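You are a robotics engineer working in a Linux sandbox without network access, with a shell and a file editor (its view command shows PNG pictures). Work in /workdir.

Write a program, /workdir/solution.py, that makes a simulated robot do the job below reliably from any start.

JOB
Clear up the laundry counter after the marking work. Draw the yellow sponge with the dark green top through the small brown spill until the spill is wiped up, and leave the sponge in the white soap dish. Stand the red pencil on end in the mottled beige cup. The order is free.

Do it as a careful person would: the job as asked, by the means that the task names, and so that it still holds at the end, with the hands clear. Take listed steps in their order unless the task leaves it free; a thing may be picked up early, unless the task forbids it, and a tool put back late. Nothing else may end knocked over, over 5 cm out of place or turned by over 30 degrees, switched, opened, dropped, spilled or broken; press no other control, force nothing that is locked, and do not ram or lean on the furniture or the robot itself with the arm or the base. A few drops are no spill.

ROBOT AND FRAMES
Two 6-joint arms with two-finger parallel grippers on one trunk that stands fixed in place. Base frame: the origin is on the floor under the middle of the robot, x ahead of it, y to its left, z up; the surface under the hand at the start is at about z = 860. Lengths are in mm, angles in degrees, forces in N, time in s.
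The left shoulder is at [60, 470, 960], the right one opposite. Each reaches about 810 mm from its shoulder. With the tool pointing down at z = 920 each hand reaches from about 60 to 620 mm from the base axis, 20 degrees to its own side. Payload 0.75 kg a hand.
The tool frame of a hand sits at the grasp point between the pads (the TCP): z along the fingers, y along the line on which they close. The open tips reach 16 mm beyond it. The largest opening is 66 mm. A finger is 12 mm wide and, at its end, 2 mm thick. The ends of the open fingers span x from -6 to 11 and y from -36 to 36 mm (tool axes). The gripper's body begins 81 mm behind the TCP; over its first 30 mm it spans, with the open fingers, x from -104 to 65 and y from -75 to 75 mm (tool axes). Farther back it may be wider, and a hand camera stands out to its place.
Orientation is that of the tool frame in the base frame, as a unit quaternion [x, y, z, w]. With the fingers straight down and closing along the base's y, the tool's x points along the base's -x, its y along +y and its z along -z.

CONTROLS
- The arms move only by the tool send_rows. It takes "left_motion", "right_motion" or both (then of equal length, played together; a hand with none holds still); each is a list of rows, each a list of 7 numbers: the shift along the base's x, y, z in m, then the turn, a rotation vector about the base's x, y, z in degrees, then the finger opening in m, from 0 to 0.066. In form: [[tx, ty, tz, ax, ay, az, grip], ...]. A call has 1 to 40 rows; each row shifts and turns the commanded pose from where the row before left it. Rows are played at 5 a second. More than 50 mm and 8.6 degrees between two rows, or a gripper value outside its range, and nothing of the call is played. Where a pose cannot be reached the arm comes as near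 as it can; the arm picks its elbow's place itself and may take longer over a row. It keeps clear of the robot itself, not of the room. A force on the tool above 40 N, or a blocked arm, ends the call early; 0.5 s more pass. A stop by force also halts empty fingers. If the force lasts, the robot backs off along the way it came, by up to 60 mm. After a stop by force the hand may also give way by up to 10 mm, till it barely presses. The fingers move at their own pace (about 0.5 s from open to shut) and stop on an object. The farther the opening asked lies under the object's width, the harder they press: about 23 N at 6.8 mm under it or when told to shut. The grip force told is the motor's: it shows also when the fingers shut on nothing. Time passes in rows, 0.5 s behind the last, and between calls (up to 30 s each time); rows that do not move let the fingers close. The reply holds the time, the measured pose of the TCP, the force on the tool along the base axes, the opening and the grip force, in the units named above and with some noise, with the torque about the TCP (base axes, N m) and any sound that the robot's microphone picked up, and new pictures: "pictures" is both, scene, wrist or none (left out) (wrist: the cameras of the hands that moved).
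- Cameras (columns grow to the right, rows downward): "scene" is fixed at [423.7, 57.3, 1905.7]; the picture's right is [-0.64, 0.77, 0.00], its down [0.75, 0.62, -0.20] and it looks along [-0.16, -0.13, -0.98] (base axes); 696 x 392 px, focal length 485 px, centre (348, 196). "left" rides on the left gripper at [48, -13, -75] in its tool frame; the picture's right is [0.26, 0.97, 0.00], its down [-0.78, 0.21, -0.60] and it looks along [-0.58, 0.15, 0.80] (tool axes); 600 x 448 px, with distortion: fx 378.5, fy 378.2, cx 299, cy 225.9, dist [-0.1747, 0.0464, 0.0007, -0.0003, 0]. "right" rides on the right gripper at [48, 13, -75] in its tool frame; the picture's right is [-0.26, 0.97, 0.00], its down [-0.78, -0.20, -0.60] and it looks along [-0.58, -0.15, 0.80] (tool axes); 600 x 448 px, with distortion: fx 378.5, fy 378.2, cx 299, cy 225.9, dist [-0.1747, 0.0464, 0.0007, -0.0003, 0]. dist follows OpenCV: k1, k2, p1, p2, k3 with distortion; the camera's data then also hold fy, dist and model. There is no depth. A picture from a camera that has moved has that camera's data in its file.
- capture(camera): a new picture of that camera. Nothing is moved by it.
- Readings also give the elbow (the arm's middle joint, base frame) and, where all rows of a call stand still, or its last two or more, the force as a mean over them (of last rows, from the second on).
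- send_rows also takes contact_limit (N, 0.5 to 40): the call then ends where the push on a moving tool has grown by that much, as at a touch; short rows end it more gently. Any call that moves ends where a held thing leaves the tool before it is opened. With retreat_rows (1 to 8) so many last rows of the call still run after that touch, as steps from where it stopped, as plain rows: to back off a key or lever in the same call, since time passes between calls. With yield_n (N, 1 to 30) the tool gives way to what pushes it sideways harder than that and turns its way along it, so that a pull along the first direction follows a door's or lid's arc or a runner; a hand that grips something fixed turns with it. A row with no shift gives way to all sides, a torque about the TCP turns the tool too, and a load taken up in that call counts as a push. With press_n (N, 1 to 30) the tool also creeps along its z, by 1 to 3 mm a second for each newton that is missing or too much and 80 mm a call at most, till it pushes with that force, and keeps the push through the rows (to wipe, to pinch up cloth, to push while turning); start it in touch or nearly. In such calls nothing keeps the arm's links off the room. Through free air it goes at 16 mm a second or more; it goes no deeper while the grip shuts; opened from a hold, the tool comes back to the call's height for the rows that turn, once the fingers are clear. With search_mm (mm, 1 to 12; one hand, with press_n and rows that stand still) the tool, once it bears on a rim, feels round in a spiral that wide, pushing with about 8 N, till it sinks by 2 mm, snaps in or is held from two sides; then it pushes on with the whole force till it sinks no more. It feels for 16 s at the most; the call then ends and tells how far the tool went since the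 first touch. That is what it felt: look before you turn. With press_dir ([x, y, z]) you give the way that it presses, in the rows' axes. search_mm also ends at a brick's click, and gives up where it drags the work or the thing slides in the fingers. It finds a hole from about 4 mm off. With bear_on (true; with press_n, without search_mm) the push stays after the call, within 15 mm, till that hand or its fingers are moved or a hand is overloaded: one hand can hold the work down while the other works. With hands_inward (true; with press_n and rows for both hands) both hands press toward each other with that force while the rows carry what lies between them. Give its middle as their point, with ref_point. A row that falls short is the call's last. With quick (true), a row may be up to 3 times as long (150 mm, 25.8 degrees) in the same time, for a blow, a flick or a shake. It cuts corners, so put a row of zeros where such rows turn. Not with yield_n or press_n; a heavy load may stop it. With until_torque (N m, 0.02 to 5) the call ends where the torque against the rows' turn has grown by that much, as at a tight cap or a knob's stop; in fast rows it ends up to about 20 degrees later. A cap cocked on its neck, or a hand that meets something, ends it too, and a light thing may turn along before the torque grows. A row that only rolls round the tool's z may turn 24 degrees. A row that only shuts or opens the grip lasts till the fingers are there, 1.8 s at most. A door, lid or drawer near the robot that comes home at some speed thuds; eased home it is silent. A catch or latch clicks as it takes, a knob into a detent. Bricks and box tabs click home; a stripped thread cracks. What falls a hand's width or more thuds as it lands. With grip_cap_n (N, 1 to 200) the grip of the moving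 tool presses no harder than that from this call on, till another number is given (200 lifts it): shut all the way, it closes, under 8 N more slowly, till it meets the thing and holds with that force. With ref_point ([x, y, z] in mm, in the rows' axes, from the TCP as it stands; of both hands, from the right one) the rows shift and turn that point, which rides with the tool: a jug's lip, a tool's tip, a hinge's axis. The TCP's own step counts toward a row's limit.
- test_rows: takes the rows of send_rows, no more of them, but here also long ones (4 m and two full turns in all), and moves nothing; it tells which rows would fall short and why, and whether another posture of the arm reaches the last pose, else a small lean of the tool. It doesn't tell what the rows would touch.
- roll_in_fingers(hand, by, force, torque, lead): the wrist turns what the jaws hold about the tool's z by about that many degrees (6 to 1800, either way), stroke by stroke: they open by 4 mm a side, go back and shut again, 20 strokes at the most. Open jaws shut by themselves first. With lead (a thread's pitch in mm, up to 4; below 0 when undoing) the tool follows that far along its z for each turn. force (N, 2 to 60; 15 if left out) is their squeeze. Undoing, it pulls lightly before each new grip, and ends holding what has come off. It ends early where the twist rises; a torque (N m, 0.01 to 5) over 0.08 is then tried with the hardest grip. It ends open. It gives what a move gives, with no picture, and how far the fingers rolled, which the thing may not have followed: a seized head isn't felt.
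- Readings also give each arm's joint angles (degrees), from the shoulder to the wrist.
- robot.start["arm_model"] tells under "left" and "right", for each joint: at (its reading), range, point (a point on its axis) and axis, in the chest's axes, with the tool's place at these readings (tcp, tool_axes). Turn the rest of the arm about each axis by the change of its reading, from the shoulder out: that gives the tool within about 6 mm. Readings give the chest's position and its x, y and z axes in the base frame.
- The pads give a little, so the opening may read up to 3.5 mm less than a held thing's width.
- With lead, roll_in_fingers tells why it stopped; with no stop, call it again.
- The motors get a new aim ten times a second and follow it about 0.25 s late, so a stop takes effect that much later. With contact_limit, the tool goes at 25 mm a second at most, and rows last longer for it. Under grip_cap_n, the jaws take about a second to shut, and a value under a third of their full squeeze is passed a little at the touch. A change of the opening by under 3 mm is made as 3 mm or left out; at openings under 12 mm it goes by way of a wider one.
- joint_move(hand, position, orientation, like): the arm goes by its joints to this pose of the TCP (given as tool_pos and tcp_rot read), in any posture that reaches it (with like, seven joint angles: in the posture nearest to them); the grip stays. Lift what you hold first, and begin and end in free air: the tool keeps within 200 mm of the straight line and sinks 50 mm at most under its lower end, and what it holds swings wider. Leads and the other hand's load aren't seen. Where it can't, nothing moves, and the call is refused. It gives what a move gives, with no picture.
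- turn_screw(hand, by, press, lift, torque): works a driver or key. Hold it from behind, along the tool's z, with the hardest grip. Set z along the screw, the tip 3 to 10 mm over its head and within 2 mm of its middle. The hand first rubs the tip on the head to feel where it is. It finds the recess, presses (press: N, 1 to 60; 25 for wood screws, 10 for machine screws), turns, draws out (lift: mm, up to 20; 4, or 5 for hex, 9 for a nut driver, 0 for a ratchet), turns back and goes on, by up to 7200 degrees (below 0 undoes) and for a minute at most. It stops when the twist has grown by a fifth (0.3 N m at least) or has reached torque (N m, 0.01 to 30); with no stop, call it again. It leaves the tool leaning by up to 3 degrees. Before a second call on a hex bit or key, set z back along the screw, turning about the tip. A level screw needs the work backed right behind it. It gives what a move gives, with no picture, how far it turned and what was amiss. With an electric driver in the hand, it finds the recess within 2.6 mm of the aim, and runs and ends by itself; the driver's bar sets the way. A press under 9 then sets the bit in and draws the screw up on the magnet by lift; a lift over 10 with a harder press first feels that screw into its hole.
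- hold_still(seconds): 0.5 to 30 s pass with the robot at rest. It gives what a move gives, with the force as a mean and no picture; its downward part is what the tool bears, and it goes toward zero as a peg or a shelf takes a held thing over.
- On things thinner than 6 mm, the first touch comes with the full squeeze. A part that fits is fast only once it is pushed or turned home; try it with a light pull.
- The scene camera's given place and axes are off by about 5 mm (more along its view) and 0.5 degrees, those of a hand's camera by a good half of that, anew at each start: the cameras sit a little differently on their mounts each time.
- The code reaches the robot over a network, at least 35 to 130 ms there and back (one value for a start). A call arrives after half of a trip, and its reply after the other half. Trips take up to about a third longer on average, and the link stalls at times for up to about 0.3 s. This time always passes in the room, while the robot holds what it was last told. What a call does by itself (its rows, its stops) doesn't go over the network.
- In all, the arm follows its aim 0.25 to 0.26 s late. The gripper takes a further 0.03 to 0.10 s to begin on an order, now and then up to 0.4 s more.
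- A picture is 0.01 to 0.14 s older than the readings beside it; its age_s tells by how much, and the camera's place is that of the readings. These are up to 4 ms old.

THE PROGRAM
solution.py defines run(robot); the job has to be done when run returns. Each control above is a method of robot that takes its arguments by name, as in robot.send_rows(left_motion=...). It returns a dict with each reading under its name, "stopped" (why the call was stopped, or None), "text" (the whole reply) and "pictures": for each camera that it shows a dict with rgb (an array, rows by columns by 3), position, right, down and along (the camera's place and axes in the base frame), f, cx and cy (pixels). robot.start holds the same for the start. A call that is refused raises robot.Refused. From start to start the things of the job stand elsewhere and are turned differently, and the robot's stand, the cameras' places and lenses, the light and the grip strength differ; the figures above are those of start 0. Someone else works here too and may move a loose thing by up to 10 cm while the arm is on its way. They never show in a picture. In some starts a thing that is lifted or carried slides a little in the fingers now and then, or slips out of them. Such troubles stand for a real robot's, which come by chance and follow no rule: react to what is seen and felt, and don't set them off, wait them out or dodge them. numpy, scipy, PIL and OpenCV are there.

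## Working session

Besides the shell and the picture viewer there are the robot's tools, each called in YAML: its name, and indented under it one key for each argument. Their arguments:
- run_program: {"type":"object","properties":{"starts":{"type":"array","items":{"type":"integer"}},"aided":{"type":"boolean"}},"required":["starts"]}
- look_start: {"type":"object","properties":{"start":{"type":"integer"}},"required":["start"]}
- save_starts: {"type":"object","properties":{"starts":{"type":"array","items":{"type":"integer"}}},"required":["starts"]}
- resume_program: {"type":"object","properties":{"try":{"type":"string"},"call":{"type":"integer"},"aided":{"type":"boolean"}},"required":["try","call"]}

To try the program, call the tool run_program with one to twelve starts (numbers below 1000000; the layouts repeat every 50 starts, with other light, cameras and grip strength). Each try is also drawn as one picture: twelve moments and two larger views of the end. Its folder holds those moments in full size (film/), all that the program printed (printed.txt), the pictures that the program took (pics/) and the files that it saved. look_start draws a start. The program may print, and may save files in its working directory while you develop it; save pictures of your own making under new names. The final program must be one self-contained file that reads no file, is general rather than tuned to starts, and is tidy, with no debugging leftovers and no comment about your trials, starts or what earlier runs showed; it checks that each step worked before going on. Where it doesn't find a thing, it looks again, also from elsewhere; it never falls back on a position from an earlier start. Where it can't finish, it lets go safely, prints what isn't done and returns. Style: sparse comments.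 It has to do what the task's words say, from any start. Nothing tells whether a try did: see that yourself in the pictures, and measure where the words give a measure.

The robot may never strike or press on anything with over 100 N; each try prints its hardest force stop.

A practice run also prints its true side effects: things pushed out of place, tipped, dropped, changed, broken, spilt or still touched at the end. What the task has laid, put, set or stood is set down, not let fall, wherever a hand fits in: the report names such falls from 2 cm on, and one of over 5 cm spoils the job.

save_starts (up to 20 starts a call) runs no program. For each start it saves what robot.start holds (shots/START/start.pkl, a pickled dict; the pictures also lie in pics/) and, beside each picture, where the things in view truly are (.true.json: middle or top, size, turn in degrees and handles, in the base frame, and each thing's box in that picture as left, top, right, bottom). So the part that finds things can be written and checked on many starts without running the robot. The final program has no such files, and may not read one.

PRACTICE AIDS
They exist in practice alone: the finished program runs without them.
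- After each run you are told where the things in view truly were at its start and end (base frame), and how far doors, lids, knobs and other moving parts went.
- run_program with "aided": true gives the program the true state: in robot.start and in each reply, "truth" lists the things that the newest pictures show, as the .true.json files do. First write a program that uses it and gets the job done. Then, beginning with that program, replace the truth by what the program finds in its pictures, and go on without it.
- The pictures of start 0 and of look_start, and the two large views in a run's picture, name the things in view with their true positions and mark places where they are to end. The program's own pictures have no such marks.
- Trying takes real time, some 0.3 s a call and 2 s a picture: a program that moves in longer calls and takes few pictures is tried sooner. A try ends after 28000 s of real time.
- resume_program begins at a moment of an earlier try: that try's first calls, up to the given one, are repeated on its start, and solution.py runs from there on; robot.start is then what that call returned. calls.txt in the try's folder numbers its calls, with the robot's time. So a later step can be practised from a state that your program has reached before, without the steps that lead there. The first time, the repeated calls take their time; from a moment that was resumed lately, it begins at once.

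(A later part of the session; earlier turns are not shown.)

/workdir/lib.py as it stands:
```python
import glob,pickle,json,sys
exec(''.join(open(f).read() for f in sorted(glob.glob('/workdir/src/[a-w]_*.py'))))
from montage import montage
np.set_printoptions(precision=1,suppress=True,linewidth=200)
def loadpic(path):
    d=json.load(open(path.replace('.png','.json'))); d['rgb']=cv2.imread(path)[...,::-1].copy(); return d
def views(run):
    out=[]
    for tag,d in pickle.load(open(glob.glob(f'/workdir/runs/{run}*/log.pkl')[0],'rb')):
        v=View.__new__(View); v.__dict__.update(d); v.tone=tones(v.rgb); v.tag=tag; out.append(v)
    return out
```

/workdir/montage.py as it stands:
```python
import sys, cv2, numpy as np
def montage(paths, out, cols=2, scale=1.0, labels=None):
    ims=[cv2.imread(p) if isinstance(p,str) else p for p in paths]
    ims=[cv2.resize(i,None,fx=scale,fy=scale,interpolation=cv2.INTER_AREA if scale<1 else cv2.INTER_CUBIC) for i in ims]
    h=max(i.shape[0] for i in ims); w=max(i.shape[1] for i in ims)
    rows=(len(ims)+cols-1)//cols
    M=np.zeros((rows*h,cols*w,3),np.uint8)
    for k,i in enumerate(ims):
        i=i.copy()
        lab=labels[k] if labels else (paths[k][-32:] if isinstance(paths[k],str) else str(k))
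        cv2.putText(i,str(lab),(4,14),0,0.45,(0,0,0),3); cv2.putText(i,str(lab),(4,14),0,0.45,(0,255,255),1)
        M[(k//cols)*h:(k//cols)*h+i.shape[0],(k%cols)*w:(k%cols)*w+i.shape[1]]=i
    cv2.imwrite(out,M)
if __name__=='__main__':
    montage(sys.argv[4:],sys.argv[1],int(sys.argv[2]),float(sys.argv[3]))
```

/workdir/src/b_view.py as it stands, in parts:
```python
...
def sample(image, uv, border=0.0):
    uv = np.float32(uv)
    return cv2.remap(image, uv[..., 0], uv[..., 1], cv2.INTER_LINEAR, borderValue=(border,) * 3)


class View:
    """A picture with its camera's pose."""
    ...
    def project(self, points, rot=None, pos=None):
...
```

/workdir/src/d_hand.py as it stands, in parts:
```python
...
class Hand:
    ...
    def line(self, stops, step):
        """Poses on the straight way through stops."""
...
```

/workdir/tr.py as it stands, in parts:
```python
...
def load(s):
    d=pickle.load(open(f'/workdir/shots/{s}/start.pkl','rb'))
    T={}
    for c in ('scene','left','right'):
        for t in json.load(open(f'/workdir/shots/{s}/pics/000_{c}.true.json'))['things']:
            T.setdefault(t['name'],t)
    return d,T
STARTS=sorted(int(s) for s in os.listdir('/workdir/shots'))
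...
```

run_program:
  starts: [4,7,24]
  aided: true

```text
start 4: the program crashed; ended at 87 s after 50 calls; force stops 0; side effects: bath sponge tipped; bath sponge is still touched; picture: runs/013_start4/film.png
truly, at the start (base frame, mm): sponge middle [373.0, -117.0, 876.0]; soap dish middle [583.0, -133.0, 868.0], turned -62.0 degrees; eye pencil middle [306.0, 59.0, 864.0], turned -161.0 degrees; brush cup middle [329.0, 229.0, 905.0], turned 91.0 degrees; ultrasonic cleaner start button middle [521.0, 320.0, 909.0], slid to -0.0 (shut 0.0, open 4.0); green wiping cloth middle [412.0, -422.0, 863.0], its own corners [[313.0, -318.0, 863.0], [307.0, -516.0, 863.0], [506.0, -522.0, 864.0], [512.0, -325.0, 865.0]], 100% lying open
truly, at the end (base frame, mm): sponge middle [590.0, -151.0, 915.0]; soap dish middle [583.0, -133.0, 868.0], turned -62.0 degrees; eye pencil middle [306.0, 59.0, 864.0], turned -161.0 degrees; brush cup middle [329.0, 229.0, 905.0], turned 91.0 degrees; hand vacuum middle [750.0, -209.0, 936.0], turned -90.0 degrees; hand vacuum power button middle [750.0, -289.0, 1012.0], slid to -0.0 (shut 0.0, open 2.0); battery charger middle [650.0, 100.0, 875.0], turned -90.0 degrees; green wiping cloth middle [412.0, -422.0, 863.0], its own corners [[313.0, -318.0, 863.0], [307.0, -516.0, 863.0], [506.0, -522.0, 864.0], [512.0, -325.0, 865.0]], 100% lying open; mixing cup middle [420.0, 600.0, 903.0], turned -90.0 degrees; battery charger cord middle [820.0, 135.0, 891.0]; ultrasonic cleaner lid middle [608.0, 360.0, 984.0], turned to -0.0 degrees (shut 0.0, open 105.0)
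truly, parts that move: ultrasonic cleaner start button slides from 0 (shut) to 4 (open) mm: -0 at the start, -0 to -0 on the way, -0 at the end; ultrasonic cleaner lid turns from 0 (shut) to 105 (open) degrees: -0 at the start, -0 to -0 on the way, -0 at the end; towel warmer door turns from 0 (shut) to 110 (open) degrees: 0 at the start, 0 to 0 on the way, 0 at the end; hand vacuum power button slides from 0 (shut) to 2 (open) mm: -0 at the start, -0 to -0 on the way, -0 at the end; battery charger spring contact slides from 0 (shut) to 4 (open) mm: -0 at the start, -0 to -0 on the way, -0 at the end
grasp 72.0 32 -1 284.0
  dish [ 589.6 -136.2] 116.9 1.0 [-0.5  0.5  0. ] -0.8 [([583.0, -133.0, 868.0], -62.0)]
   !! 12 [] stopped in row 2 (right hand): the arm was blocked (forearm on something outside); the commanded pose is now the measured one
the arm was stopped on its way
  dish [ 589.6 -136.2] 116.9 1.0 [-0.5  0.5  0. ] -0.8 [([583.0, -133.0, 868.0], -62.0)]
  dish [ 582.8 -128.7] 116.8 0.99 [0.2 1.7 0. ] 0.2 [([583.0, -133.0, 868.0], -62.0)]
  dish [ 583.1 -129.4] 117.1 0.97 [-0.1  1.6  0. ] 0.9 [([583.0, -133.0, 868.0], -62.0)]
  at sponge [-0.2  2.   0. ] 2.0
held [ 361.8 -110.1  913.9] 46.8 5.8 ([362, -115, 903], [891, 889, 889, 915], 919.0, 72)
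wiped [526.6 -16.5 912.4] 46.8 5.9 ([526, -22, 900], [888, 887, 887, 912], 917.0, 49)
wiped [524.5 -20.4 911.2] 46.8 6.0 ([524, -26, 899], [887, 886, 885, 911], 916.0, 49)
  lift 2.02370635594178
over [ 583.3 -132.4  915.5] 46.8 5.8 ([586, -135, 906], [903, 913, 909, 900], 930.0, 29)
down [ 583.6 -132.4  896.5] 46.8 6.4 ([586, -136, 888], [881, 896, 893, 880], 909.0, 30)
Traceback (most recent call last):
  File "solution.py", line 936, in run
    R.go(R.pos-50*R.rot[:,2]-20*toward(yaw_pitch(R.rot)[0])); lk('back')
    ~~~~^^^^^^^^^^^^^^^^^^^^^^^^^^^^^^^^^^^^^^^^^^^^^^^^^^^^
  File "solution.py", line 540, in go
    return self.play(self.line([(pos, self.rot if rot is None else rot)], step), **options)
           ~~~~~~~~~^^^^^^^^^^^^^^^^^^^^^^^^^^^^^^^^^^^^^^^^^^^^^^^^^^^^^^^^^^^^^^^^^^^^^^^
  File "solution.py", line 519, in play
    rows, count = self.rows_for(poses)
                  ~~~~~~~~~~~~~^^^^^^^
  File "solution.py", line 503, in rows_for
    raise Trouble("a pose is out of reach")
<run_path>.Trouble: a pose is out of reach

start 7: the program ran to its end; ended at 104 s after 59 calls; force stops 0; side effects: bath sponge tipped; soap dish tipped; soap dish was pushed out of place; soap dish is still touched; bath sponge is still touched; picture: runs/013_start7/film.png
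truly, at the start (base frame, mm): sponge middle [403.0, -36.0, 876.0]; soap dish middle [633.0, -194.0, 868.0], turned 170.0 degrees; eye pencil middle [374.0, 239.0, 864.0], turned 6.0 degrees; brush cup middle [551.0, 186.0, 905.0], turned 156.0 degrees; ultrasonic cleaner start button middle [571.0, 370.0, 909.0], slid to -0.0 (shut 0.0, open 4.0); green wiping cloth middle [462.0, -372.0, 863.0], its own corners [[363.0, -268.0, 863.0], [357.0, -466.0, 863.0], [556.0, -472.0, 864.0], [562.0, -275.0, 865.0]], 100% lying open; ultrasonic cleaner lid middle [658.0, 410.0, 984.0], turned to -0.0 degrees (shut 0.0, open 105.0)
truly, at the end (base frame, mm): sponge middle [227.0, -470.0, 1136.0]; soap dish middle [227.0, -470.0, 1113.0], turned 179.0 degrees; eye pencil middle [374.0, 239.0, 864.0], turned 6.0 degrees; brush cup middle [551.0, 186.0, 905.0], turned 156.0 degrees; green wiping cloth middle [462.0, -372.0, 863.0], its own corners [[363.0, -268.0, 863.0], [357.0, -466.0, 863.0], [556.0, -472.0, 864.0], [562.0, -275.0, 865.0]], 100% lying open; mixing cup middle [470.0, 650.0, 903.0], turned -90.0 degrees; ultrasonic cleaner start button middle [571.0, 370.0, 909.0], slid to -0.0 (shut 0.0, open 4.0); towel warmer door middle [627.0, -611.0, 1059.0], turned to 0.0 degrees (shut 0.0, open 110.0)
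truly, parts that move: ultrasonic cleaner start button slides from 0 (shut) to 4 (open) mm: -0 at the start, -0 to -0 on the way, -0 at the end; ultrasonic cleaner lid turns from 0 (shut) to 105 (open) degrees: -0 at the start, -0 to -0 on the way, -0 at the end; towel warmer door turns from 0 (shut) to 110 (open) degrees: 0 at the start, 0 to 0 on the way, 0 at the end; hand vacuum power button slides from 0 (shut) to 2 (open) mm: -0 at the start, -0 to -0 on the way, -0 at the end; cleaning cupboard right door turns from 0 (shut) to 100 (open) degrees: 0 at the start, 0 to 0 on the way, 0 at the end; battery charger spring contact slides from 0 (shut) to 4 (open) mm: -0 at the start, -0 to -0 on the way, -0 at the end
grasp 324.0 40 -1 338.0
  dish [ 621.3 -186.5] 170.5 0.96 [-0.1  1.6  0. ] 6.8 [([633.0, -194.0, 868.0], 170.0)]
  dish [ 613.7 -188. ] 170.9 0.96 [-0.5  3.4 -0. ] 10.2 [([633.0, -194.0, 868.0], 170.0)]
  dish [ 615.  -190.4] 171.4 0.94 [-1.   3.8 -0. ] 9.4 [([633.0, -194.0, 868.0], 170.0)]
  dish [ 618.8 -191.3] 170.7 0.93 [-1.  3. -0.] 6.1 [([633.0, -194.0, 868.0], 170.0)]
   !! 31 [] stopped in row 2 (right hand): the held thing left the tool; the commanded pose is now the measured one
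   !! 32 [] stopped in row 2 (right hand): the held thing left the tool; the commanded pose is now the measured one
  at sponge [-0.8 -0.5 -0.1] 8.2
held [409.  -21.3 919.5] 46.0 5.9 ([410, -23, 909], [919, 897, 900, 920], 928.0, 55)
wiped [559.6  26.  913.9] 47.6 5.9 ([559, 25, 896], [905, 907, 886, 886], 915.0, 51)
   !! 44 [] stopped in row 27 (right hand): the held thing left the tool; the commanded pose is now the measured one
wiped [560.8  28.8 923.3] 47.6 6.0 ([560, 28, 906], [916, 916, 895, 896], 924.0, 51)
  lift 8.15897069280052
over [ 614.  -190.3  911.2] 47.6 6.0 ([616, -191, 897], [904, 884, 890, 910], 918.0, 82)
down [ 614.7 -191.2  892.7] 47.6 6.5 ([617, -191, 884], [877, 878, 895, 892], 907.0, 79)
back [ 531.8 -178.5  944.4] 58.9 0.0 ([536, -180, 937], [932, 933, 944, 942], 961.0, 80)

start 24: the program ran to its end; ended at 104 s after 59 calls; force stops 0; side effects: none; picture: runs/013_start24/film.png
truly, at the start (base frame, mm): sponge middle [386.0, -20.0, 876.0]; soap dish middle [667.0, -138.0, 868.0], turned -26.0 degrees; eye pencil middle [404.0, 133.0, 864.0], turned 148.0 degrees; brush cup middle [410.0, 253.0, 905.0], turned -22.0 degrees; ultrasonic cleaner start button middle [571.0, 320.0, 909.0], slid to -0.0 (shut 0.0, open 4.0); ultrasonic cleaner lid middle [658.0, 360.0, 984.0], turned to -0.0 degrees (shut 0.0, open 105.0)
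truly, at the end (base frame, mm): sponge middle [660.0, -131.0, 886.0]; soap dish middle [659.0, -142.0, 868.0], turned -24.0 degrees; eye pencil middle [404.0, 133.0, 864.0], turned 148.0 degrees; brush cup middle [410.0, 253.0, 905.0], turned -22.0 degrees; mixing cup middle [470.0, 600.0, 903.0], turned -90.0 degrees; green wiping cloth middle [462.0, -422.0, 863.0], its own corners [[363.0, -318.0, 863.0], [357.0, -516.0, 863.0], [556.0, -522.0, 864.0], [562.0, -325.0, 865.0]], 100% lying open; ultrasonic cleaner start button middle [571.0, 320.0, 909.0], slid to -0.0 (shut 0.0, open 4.0)
truly, parts that move: ultrasonic cleaner start button slides from 0 (shut) to 4 (open) mm: -0 at the start, -0 to -0 on the way, -0 at the end; ultrasonic cleaner lid turns from 0 (shut) to 105 (open) degrees: -0 at the start, -0 to -0 on the way, -0 at the end; hand vacuum power button slides from 0 (shut) to 2 (open) mm: -0 at the start, -0 to -0 on the way, -0 at the end; battery charger spring contact slides from 0 (shut) to 4 (open) mm: -0 at the start, -0 to -0 on the way, -0 at the end; cleaning cupboard right door turns from 0 (shut) to 100 (open) degrees: 0 at the start, 0 to 0 on the way, 0 at the end
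grasp 72.0 40 1 328.0
  dish [ 656.5 -129.3] 153.2 0.94 [2.3 4.8 0. ] -0.7 [([667.0, -138.0, 868.0], -26.0)]
  dish [ 650.8 -123.3] 153.5 0.96 [ 2.9  6.8 -0. ] 2.5 [([667.0, -138.0, 868.0], -26.0)]
  dish [ 656.  -125.5] 154.5 0.95 [ 2.2  6.2 -0. ] 0.3 [([667.0, -138.0, 868.0], -26.0)]
  dish [ 657.4 -125.7] 153.5 0.85 [ 2.4  6.1 -0. ] -1.9 [([667.0, -138.0, 868.0], -26.0)]
   !! 29 [] stopped in row 2 (right hand): the held thing left the tool; the commanded pose is now the measured one
  at sponge [1.6 1.4 0.1] 6.3
held [394.6 -16.2 916.1] 46.4 5.6 ([397, -22, 905], [918, 891, 892, 893], 922.0, 71)
wiped [563.2 -11.8 920.1] 47.3 5.8 ([564, -18, 908], [895, 894, 895, 895], 924.0, 47)
   !! 42 [] stopped in row 6 (right hand): the held thing left the tool; the commanded pose is now the measured one
wiped [562.5 -12.6 917.9] 46.6 6.3 ([563, -19, 906], [918, 892, 893, 919], 922.0, 47)
  lift 6.303007077592227
over [ 652.9 -126.1  919.8] 46.8 6.3 ([656, -134, 901], [887, 897, 914, 907], 932.0, 59)
down [ 654.8 -127.7  899.9] 46.8 6.8 ([657, -135, 885], [877, 891, 892, 881], 907.0, 65)
back [569.7 -98.1 978.7] 65.8 0.1 ([660, -131, 886], [881, 892, 892, 881], 909.0, 66)
```

```bash
cd /workdir && python3 - <<'E'
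from lib import *
ims=[];L=[]
for run in('013_start7','013_start24'):
  for v in views(run):
    if v.tag=='dish':
        im=v.rgb[...,::-1].copy(); c=np.int32(v.dbg.mean(0)); x0=max(0,c[0]-130); 
        a=cv2.resize(im[0:220,x0:x0+260],None,fx=1.8,fy=1.8,interpolation=cv2.INTER_CUBIC)
        for u in v.dbg: cv2.circle(a,tuple(np.int32((u-[x0,0]+.25)*16*1.8)),16,(255,0,255),-1,16,4)
        ims.append(a);L.append(run)
montage(ims,'tmp/m.png',4,1,L)
E
```

```text
(no output)
```

View /workdir/tmp/m.png

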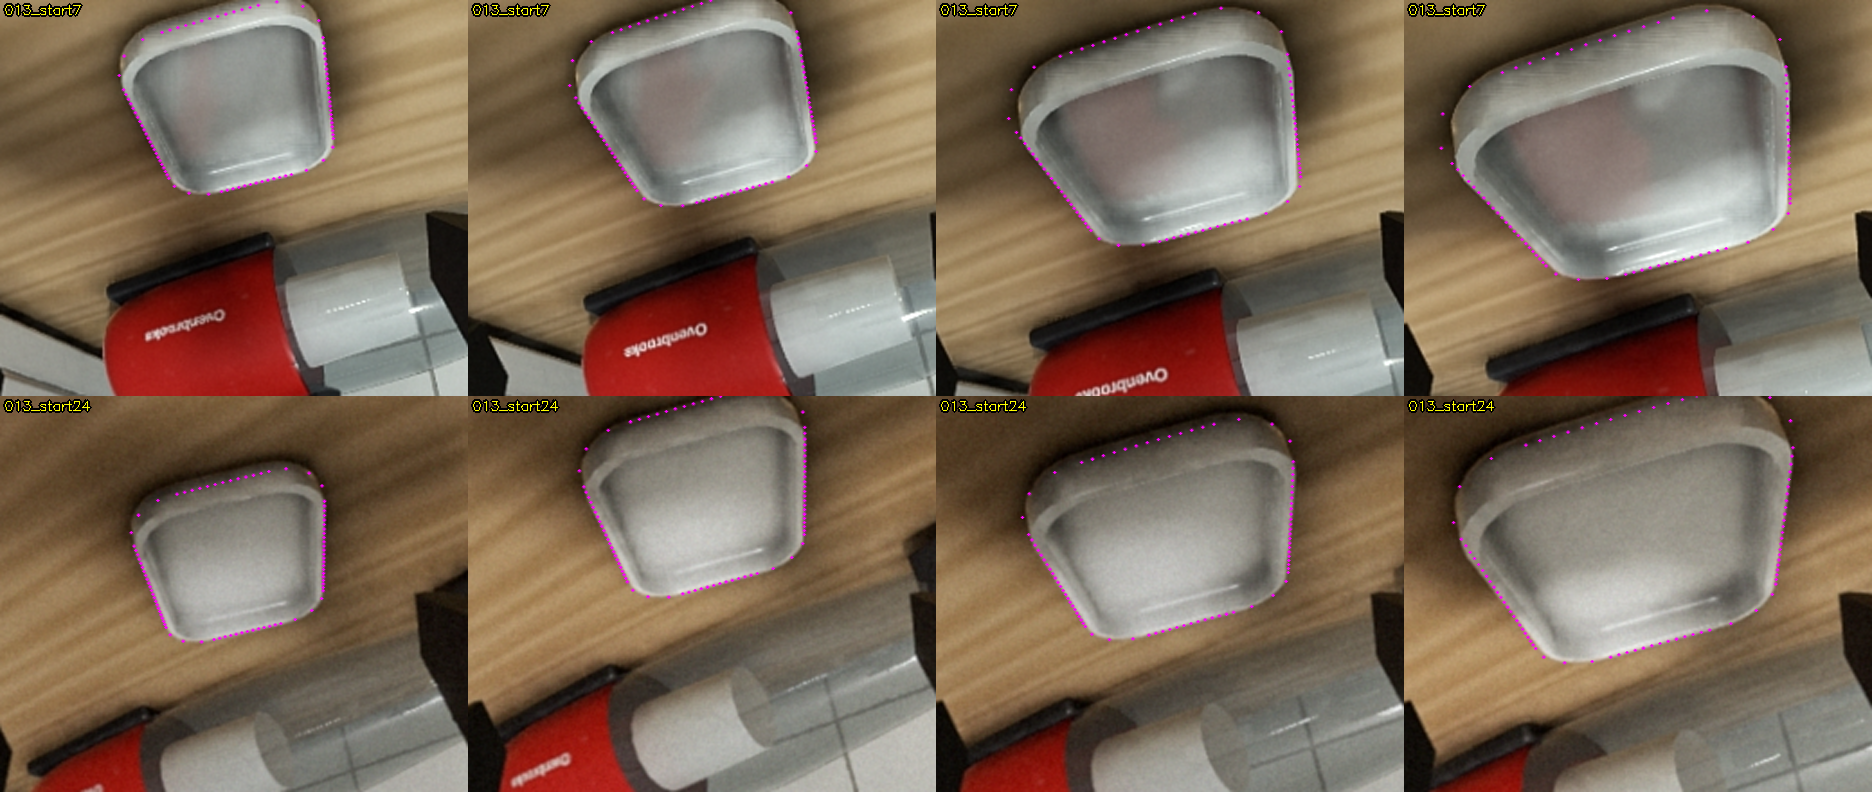

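View /workdir/runs/013_start4/film.png

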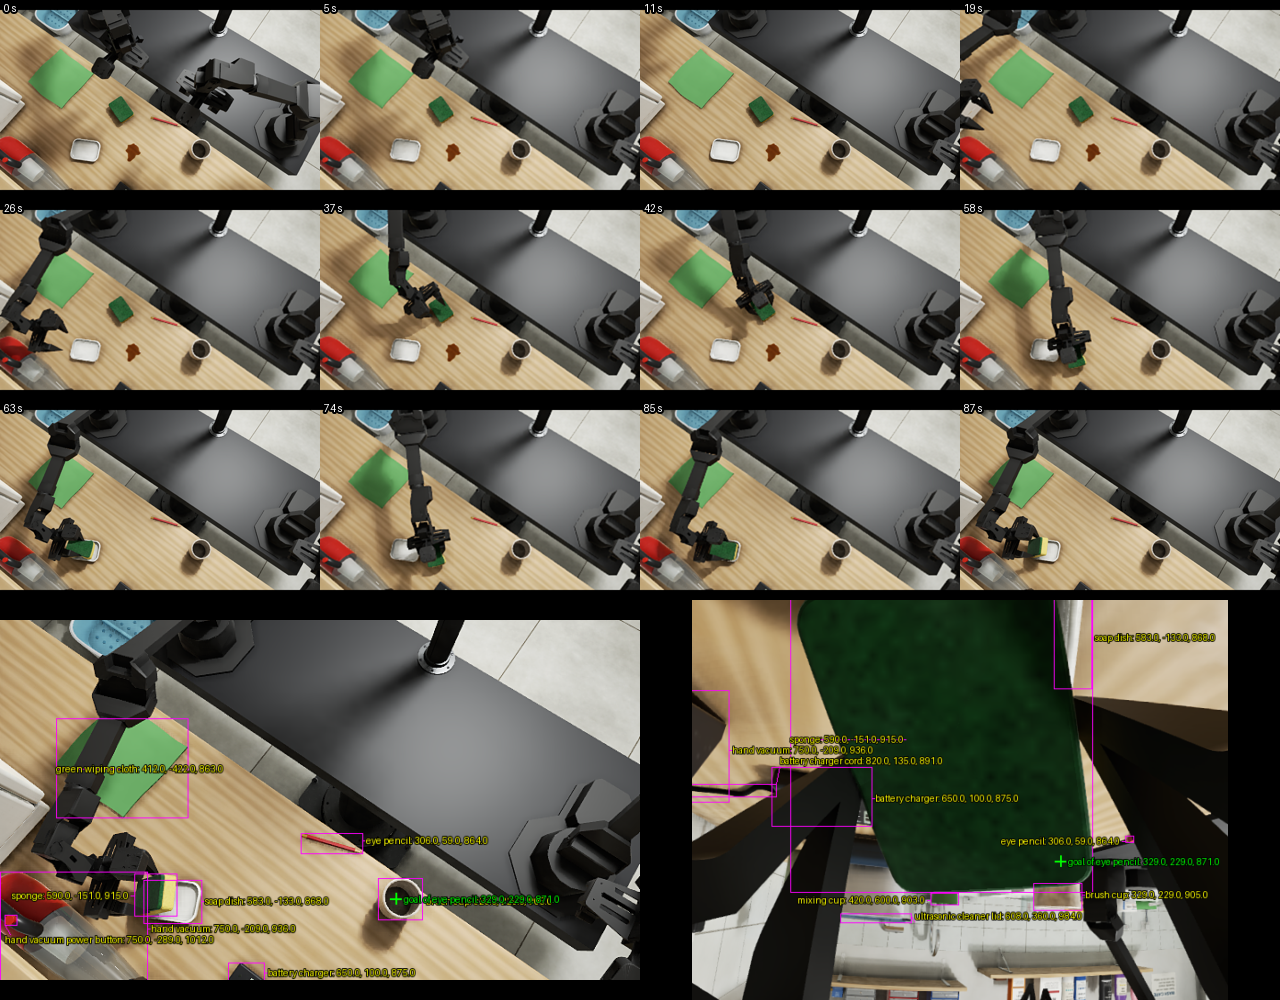

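```bash
cd /workdir
python3 - <<'E'
from lib import *
seen={}
for run in('013_start4','012_start3'):
  for v in views(run):
    for t in getattr(v,'truth',None) or []:
        if t['name'] not in seen:
            seen[t['name']]=1
            if 'size' in t and 300<t['centre'][0]<1000 and abs(t['centre'][1])<1000: print(t['name'],t['centre'],t['size'],t.get('yaw'),t.get('foot_top_z'))
            else: print('   ',t['name'],t.get('centre'))
st,calls=pickle.load(open('runs/013_start4/calls.pkl','rb'))
for i in (9,10,11,12):
    r=calls[i][2]; R=Rotation.from_quat(r['right_tcp_rot']).as_matrix(); print(i+1,r['right_tool_pos'],'wrist',np.array(r['right_tool_pos'])-200*R[:,2],r['right_elbow'],r['right_ft_force'],r['stopped'])
from tr import *
ims=[];L=[]
for s in STARTS:
    d,T=load(s); v=View(d['pictures']['scene'])
    if s in (0,1,2,4,6,7,9,12,16,22,24,25): 
        uv=v.project(np.dstack([np.dstack(np.mgrid[150:950:2,-800:800:2]),np.full((400,800),860.)])); im=sample(v.rgb,uv)[::-1,::-1,::-1].copy()
        for x in range(200,950,100): cv2.line(im,(0,(950-x)//2),(800,(950-x)//2),(255,255,0) if x==600 else (90,90,90),1)
        for y in range(-700,800,100): cv2.line(im,((800-y)//2,0),((800-y)//2,400),(255,255,0) if y in(0,-400,400) else (90,90,90),1)
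        ims.append(im);L.append(str(s))
montage(ims,'tmp/m.png',3,.75,L)
E
```

```text
    sponge [373.0, -117.0, 876.0]
soap dish [583.0, -133.0, 868.0] [110.0, 80.0, 16.0] -62.0 [860.0, 876.0]
eye pencil [306.0, 59.0, 864.0] [9.0, 130.0, 9.0] -161.0 [860.0, 869.0]
brush cup [329.0, 229.0, 905.0] [72.0, 70.0, 90.0] 91.0 [860.0, 950.0]
    hand vacuum power button [750.0, -289.0, 1012.0]
hand vacuum [750.0, -209.0, 936.0] [381.0, 104.0, 154.0] -90.0 [856.0, 1016.0]
    green wiping cloth [412.0, -422.0, 863.0]
mixing cup [420.0, 600.0, 903.0] [68.0, 66.0, 85.0] -90.0 [860.0, 945.0]
    towel warmer door [577.0, -661.0, 1059.0]
    ultrasonic cleaner start button [521.0, 320.0, 909.0]
    battery charger spring contact [689.0, 68.0, 886.0]
    ultrasonic cleaner lid [608.0, 360.0, 984.0]
battery charger [650.0, 100.0, 875.0] [100.0, 110.0, 30.0] -90.0 [860.0, 890.0]
    battery charger cord [820.0, 135.0, 891.0]
ultrasonic cleaner [592.0, 360.0, 920.0] [150.0, 180.0, 121.0] -90.0 [860.0, 981.0]
battery charger plug [888.0, 140.0, 1020.0] [36.0, 40.0, 43.0] -90.0 [1000.0, 1040.0]
10 [602.5, -299.0, 1069.9] wrist [ 591.7 -428.5 1221.9] [301.9, -451.0, 1146.1] [-28.7, 0.6, 5.7] None
11 [602.8, -298.7, 1070.0] wrist [ 592.  -428.5 1221.8] [303.0, -451.1, 1145.2] [-28.8, -0.7, 5.7] None
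12 [603.2, -290.4, 1060.4] wrist [ 596.6 -419.9 1212.7] [306.9, -446.9, 1139.2] [-11.8, 2.2, -7.5] stopped in row 2 (right hand): the arm was blocked (forearm on something outside); the commanded pose is now the measured one
13 [604.9, -238.3, 989.7] wrist [ 604.6 -362.  1146.8] [311.1, -420.0, 1127.2] [2.1, -0.2, 5.7] None
```

View /workdir/tmp/m.png

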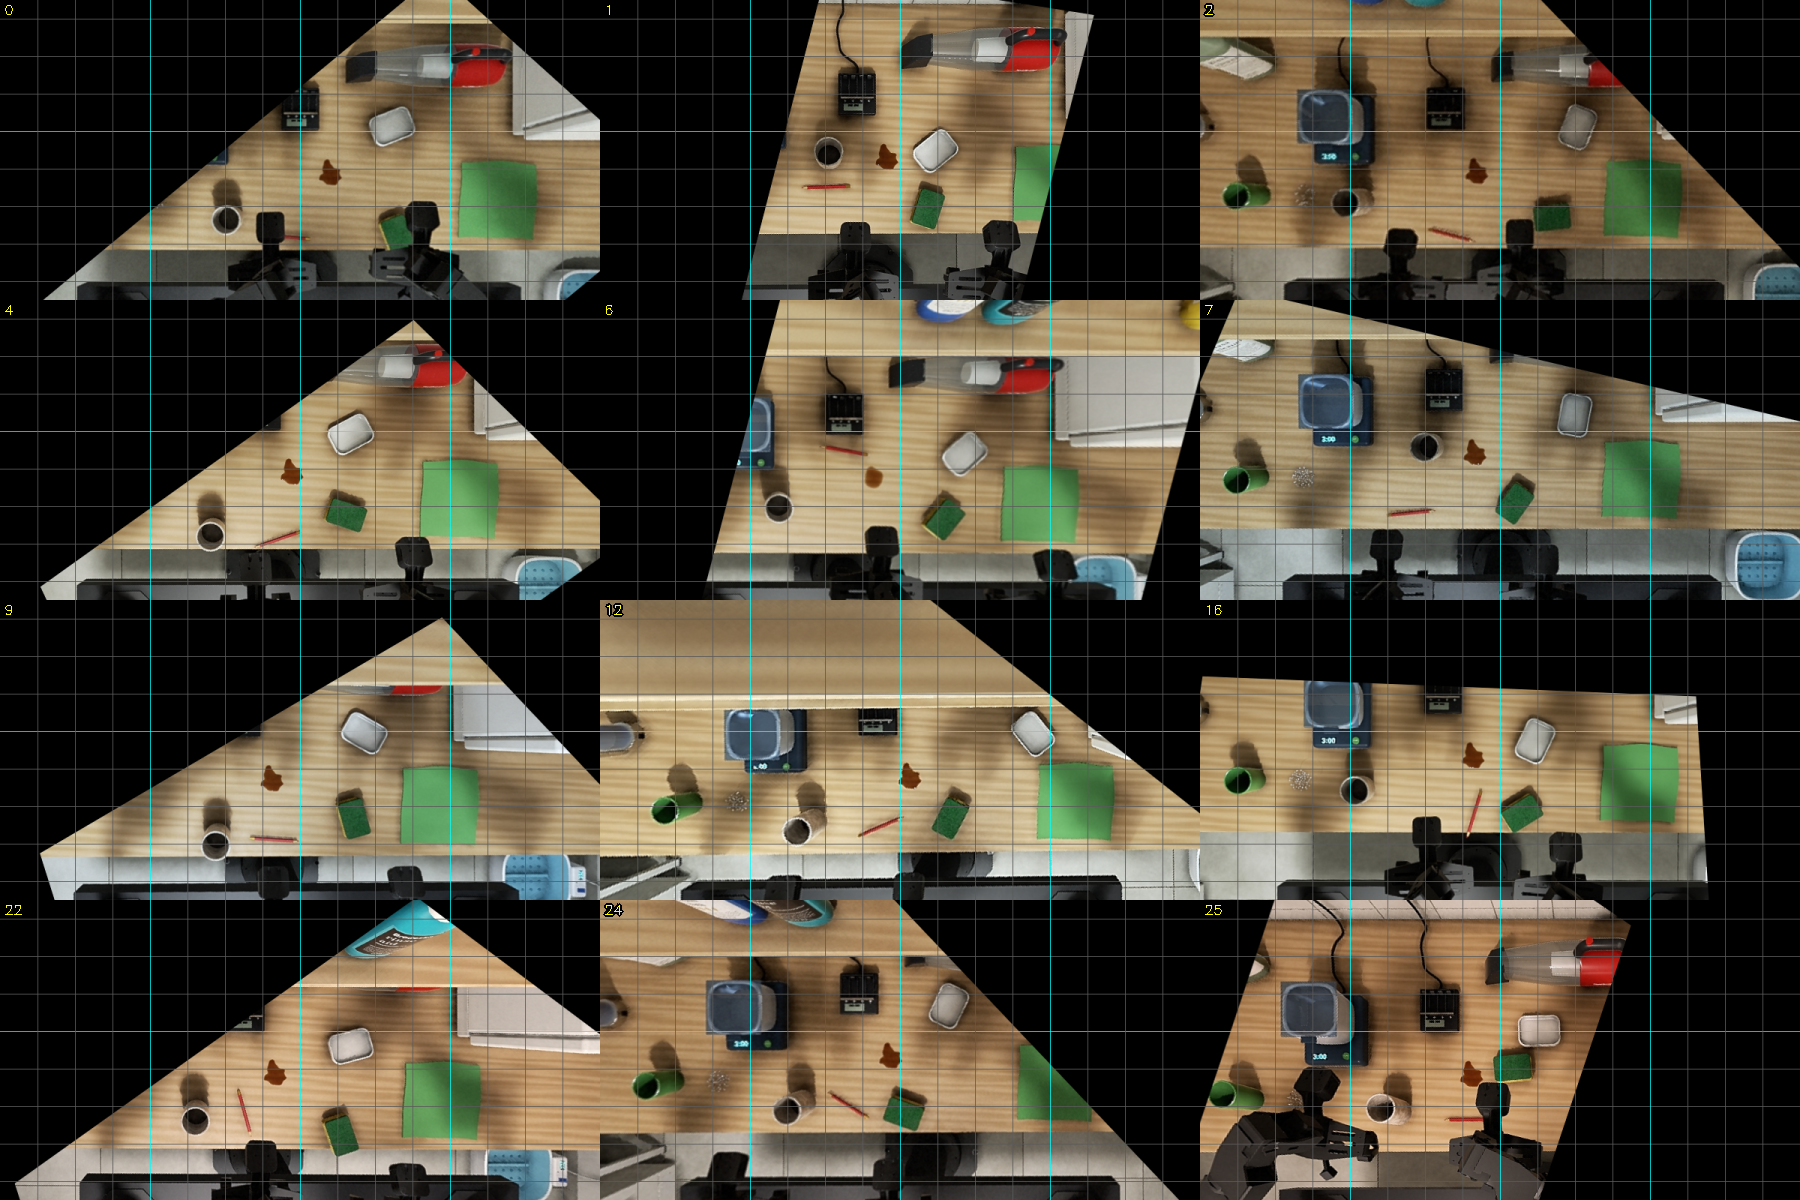

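```bash
cd /workdir && ls && cat build.sh && wc -l src/* && cat src/a_geom.py src/b_view.py
```

```text
__pycache__
a1.py
a2.py
a3.py
a4.py
a5.py
b1.py
b2.py
build.sh
c1.py
d1.py
exp
f1.py
f2.py
f3.py
g1.py
kin.py
lib.py
montage.py
o1.py
pics
plot.py
pnp.py
runs
shots
solution.py
src
start0
tmp
tr.py
v.py
#!/bin/bash
cd /workdir; cat src/[a-w]_*.py "$@" > solution.py; python3 -m py_compile solution.py && wc -l solution.py
   86 src/a_geom.py
   95 src/b_view.py
  172 src/c_find.py
  248 src/d_hand.py
   51 src/e_fit.py
   88 src/f_counter.py
  139 src/g_sponge.py
  879 total
"""Wipe the spill with the sponge, leave it in the soap dish, and stand the pencil in the cup."""
import cv2
import numpy as np
from scipy import ndimage
from scipy.optimize import least_squares
from scipy.spatial.transform import Rotation

TABLE = 860.0
UP = np.array([0.0, 0.0, 1.0])
DOWN = np.diag([-1.0, 1.0, -1.0])
OPEN = 66.0
TIP = 16.0


def turn(vector):
    return Rotation.from_rotvec(np.asarray(vector, float), degrees=True).as_matrix()


def turn_of(matrix):
    return Rotation.from_matrix(matrix).as_rotvec(degrees=True)


def wrap(angle, period=360.0):
    return (angle + period / 2) % period - period / 2


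def heading(vector):
    return float(np.degrees(np.arctan2(vector[1], vector[0])))


def toward(yaw):
    return np.array([np.cos(np.radians(yaw)), np.sin(np.radians(yaw)), 0.0])


def at(xy, z):
    return np.array([xy[0], xy[1], z], float)


def attitude(yaw, pitch=0.0):
    """Fingers down, the camera facing yaw; pitch swings the fingers toward yaw."""
    return turn([0, 0, yaw]) @ turn([0, -pitch, 0]) @ DOWN


def yaw_pitch(rot):
    yaw = heading(rot[:, 1]) - 90
    return yaw, float(np.degrees(np.arctan2(rot[:, 2] @ toward(yaw), -rot[2, 2])))


class Kinematics:
    def __init__(self, model, chest):
        self.used = [i for i, (low, high) in enumerate(model["range"]) if high > low]
        self.zero, self.limits, points, axes = (
            np.array(model[key], float)[self.used] for key in ("at", "range", "point", "axis"))
        self.points = points + chest
        self.axes = axes / np.linalg.norm(axes, axis=1, keepdims=True)
        self.tcp = np.array(model["tcp"]) + chest
        self.rot = Rotation.from_matrix(np.array(model["tool_axes"]).T).as_matrix()

    def forward(self, joints):
        rot, shift, points, axes = np.eye(3), np.zeros(3), [], []
        steps = turn(self.axes * (joints - self.zero)[:, None])
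        for point, axis, step in zip(self.points, self.axes, steps):
            points.append(rot @ point + shift)
            axes.append(rot @ axis)
            shift = shift + rot @ (point - step @ point)
            rot = rot @ step
        tcp, axes = rot @ self.tcp + shift, np.array(axes)
        jacobian = np.vstack([np.radians(np.cross(axes, tcp - np.array(points)).T), axes.T])
        return tcp, rot @ self.rot, jacobian

    def inverse(self, pos, rot, joints):
        """The joint angles for a pose, found from a nearby posture, or None."""
        joints = np.array(joints, float)
        for _ in range(25):
            tcp, now, jacobian = self.forward(joints)
            miss = np.r_[pos - tcp, turn_of(rot @ now.T)]
            if np.abs(miss).max() < 0.02:
                return joints
            step = np.linalg.solve(jacobian.T @ jacobian + 1e-3 * np.eye(6), jacobian.T @ miss)
            joints += step * min(1.0, 20 / np.abs(step).max())
        return None

    def margin(self, joints):
        if joints is None:
            return -1.0
        return float(min((joints - self.limits[:, 0]).min(), (self.limits[:, 1] - joints).min()))


def tones(rgb):
    """Log red/green, log green/blue and log brightness, relative to the counter's wood."""
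    log = np.log(rgb.astype(np.float32) + 6)
    tone = np.dstack([log[..., 0] - log[..., 1], log[..., 1] - log[..., 2], log[..., 1]])
    red, yellow, light = np.moveaxis(tone, 2, 0)
    wood = (red > 0.06) & (red < 0.36) & (yellow > 0.19) & (yellow < 0.55) & (light > 4.4)
    usual = np.median(tone[wood], axis=0) if wood.mean() > 0.02 else [0.15, 0.31, 5.0]
    return tone - np.float32(usual)


def ramp(value, zero, one):
    return np.clip((value - zero) / (one - zero), 0, 1)


def sample(image, uv, border=0.0):
    uv = np.float32(uv)
    return cv2.remap(image, uv[..., 0], uv[..., 1], cv2.INTER_LINEAR, borderValue=(border,) * 3)


class View:
    """A picture with its camera's pose."""

    def __init__(self, picture, rot=None, pos=None):
        self.rgb = picture["rgb"]
        self.tone = tones(self.rgb)
        self.focal = np.array([picture["f"], picture.get("fy", picture["f"])])
        self.centre = np.array([picture["cx"], picture["cy"]])
        self.dist = np.array(picture.get("dist", np.zeros(5)), float)
        axes = np.array([picture["right"], picture["down"], picture["along"]], float).T
        self.rot = Rotation.from_matrix(axes).as_matrix() if rot is None else rot
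        self.pos = np.array(picture["position"], float) if pos is None else pos
        self.free = np.ones(self.rgb.shape[:2], np.float32)

    def project(self, points, rot=None, pos=None):
        rot, pos = (self.rot, self.pos) if rot is None else (rot, pos)
        local = (np.asarray(points, float) - pos) @ rot
        depth = np.maximum(local[..., 2], 1e-3 + 0.2 * np.abs(local[..., :2]).max(-1))
        x, y = local[..., 0] / depth, local[..., 1] / depth
        k1, k2, p1, p2, k3 = self.dist
        r = x * x + y * y
        gain = 1 + r * (k1 + r * (k2 + r * k3))
        return self.centre + self.focal * np.stack(
            [x * gain + 2 * p1 * x * y + p2 * (r + 2 * x * x),
             y * gain + p1 * (r + 2 * y * y) + 2 * p2 * x * y], -1)

    def rays(self, uv):
        flat = ((np.asarray(uv, float) - self.centre) / self.focal).reshape(-1, 1, 2)
        flat = cv2.undistortPointsIter(flat, np.eye(3), self.dist, None, None, (3, 30, 1e-8))[:, 0]
        return np.c_[flat, np.ones(len(flat))] @ self.rot.T

    def hit(self, uv, z):
        rays = self.rays(uv)
        return self.pos + rays * (z - self.pos[2]) / np.minimum(rays[:, 2:], -1e-3)


def edge_offsets(score, free, uv, normals, reach):
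    """Along each normal, where score falls most steeply, and by how much."""
    steps = np.arange(-reach - 2, reach + 3)
    line = uv[:, None] + steps[None, :, None] * normals[:, None]
    profile, seen = sample(score, line), sample(free, line) > 0.99
    fall = (profile[:, :-4] + profile[:, 1:-3] - profile[:, 3:-1] - profile[:, 4:]) / 2
    fall *= seen[:, :-4] & seen[:, 4:]
    best = np.clip(np.argmax(fall * (1 - 0.3 * np.abs(steps[2:-2]) / reach), 1), 1, 2 * reach - 1)
    before, peak, after = (fall[np.arange(len(uv)), best + k] for k in (-1, 0, 1))
    nudge = np.clip(0.5 * (after - before) / np.maximum(2 * peak - before - after, 1e-6), -1, 1)
    return best - reach + nudge, peak * (before > 0) * (after > 0)


def fit_outline(outline, spread, stages, free, least=0.12):
    """Fit the parameters of outline(x) -> (points, points just outside) to edges, in stages of (score, reach).

    Returns them with the share of visible points that lie on an edge, and the count of those."""
    x, spread = np.zeros(len(spread)), np.array(spread, float)
    for score, reach in stages:
        uv, outside = outline(x)
        normals = (outside - uv) / np.linalg.norm(outside - uv, axis=1, keepdims=True)
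        offset, strength = edge_offsets(np.float32(score), free, uv, normals, reach)
        good = strength > least
        if good.sum() < 8:
            return x, 0.0, 0
        edges = uv + normals * offset[:, None]

        def misses(x):
            return ((outline(x)[0] - edges) * normals).sum(1)[good]

        def residuals(x):
            miss = misses(x)
            return np.r_[0.5 * miss / (1 + (miss / (0.3 * reach)) ** 2) ** 0.35, x / spread]

        x = least_squares(residuals, x, x_scale=spread, max_nfev=12).x
    count = int((np.abs(misses(x)) < 2.0).sum())
    visible = sample(free, uv[None])[0] > 0.99
    return x, count / max(1, visible.sum()), count
```

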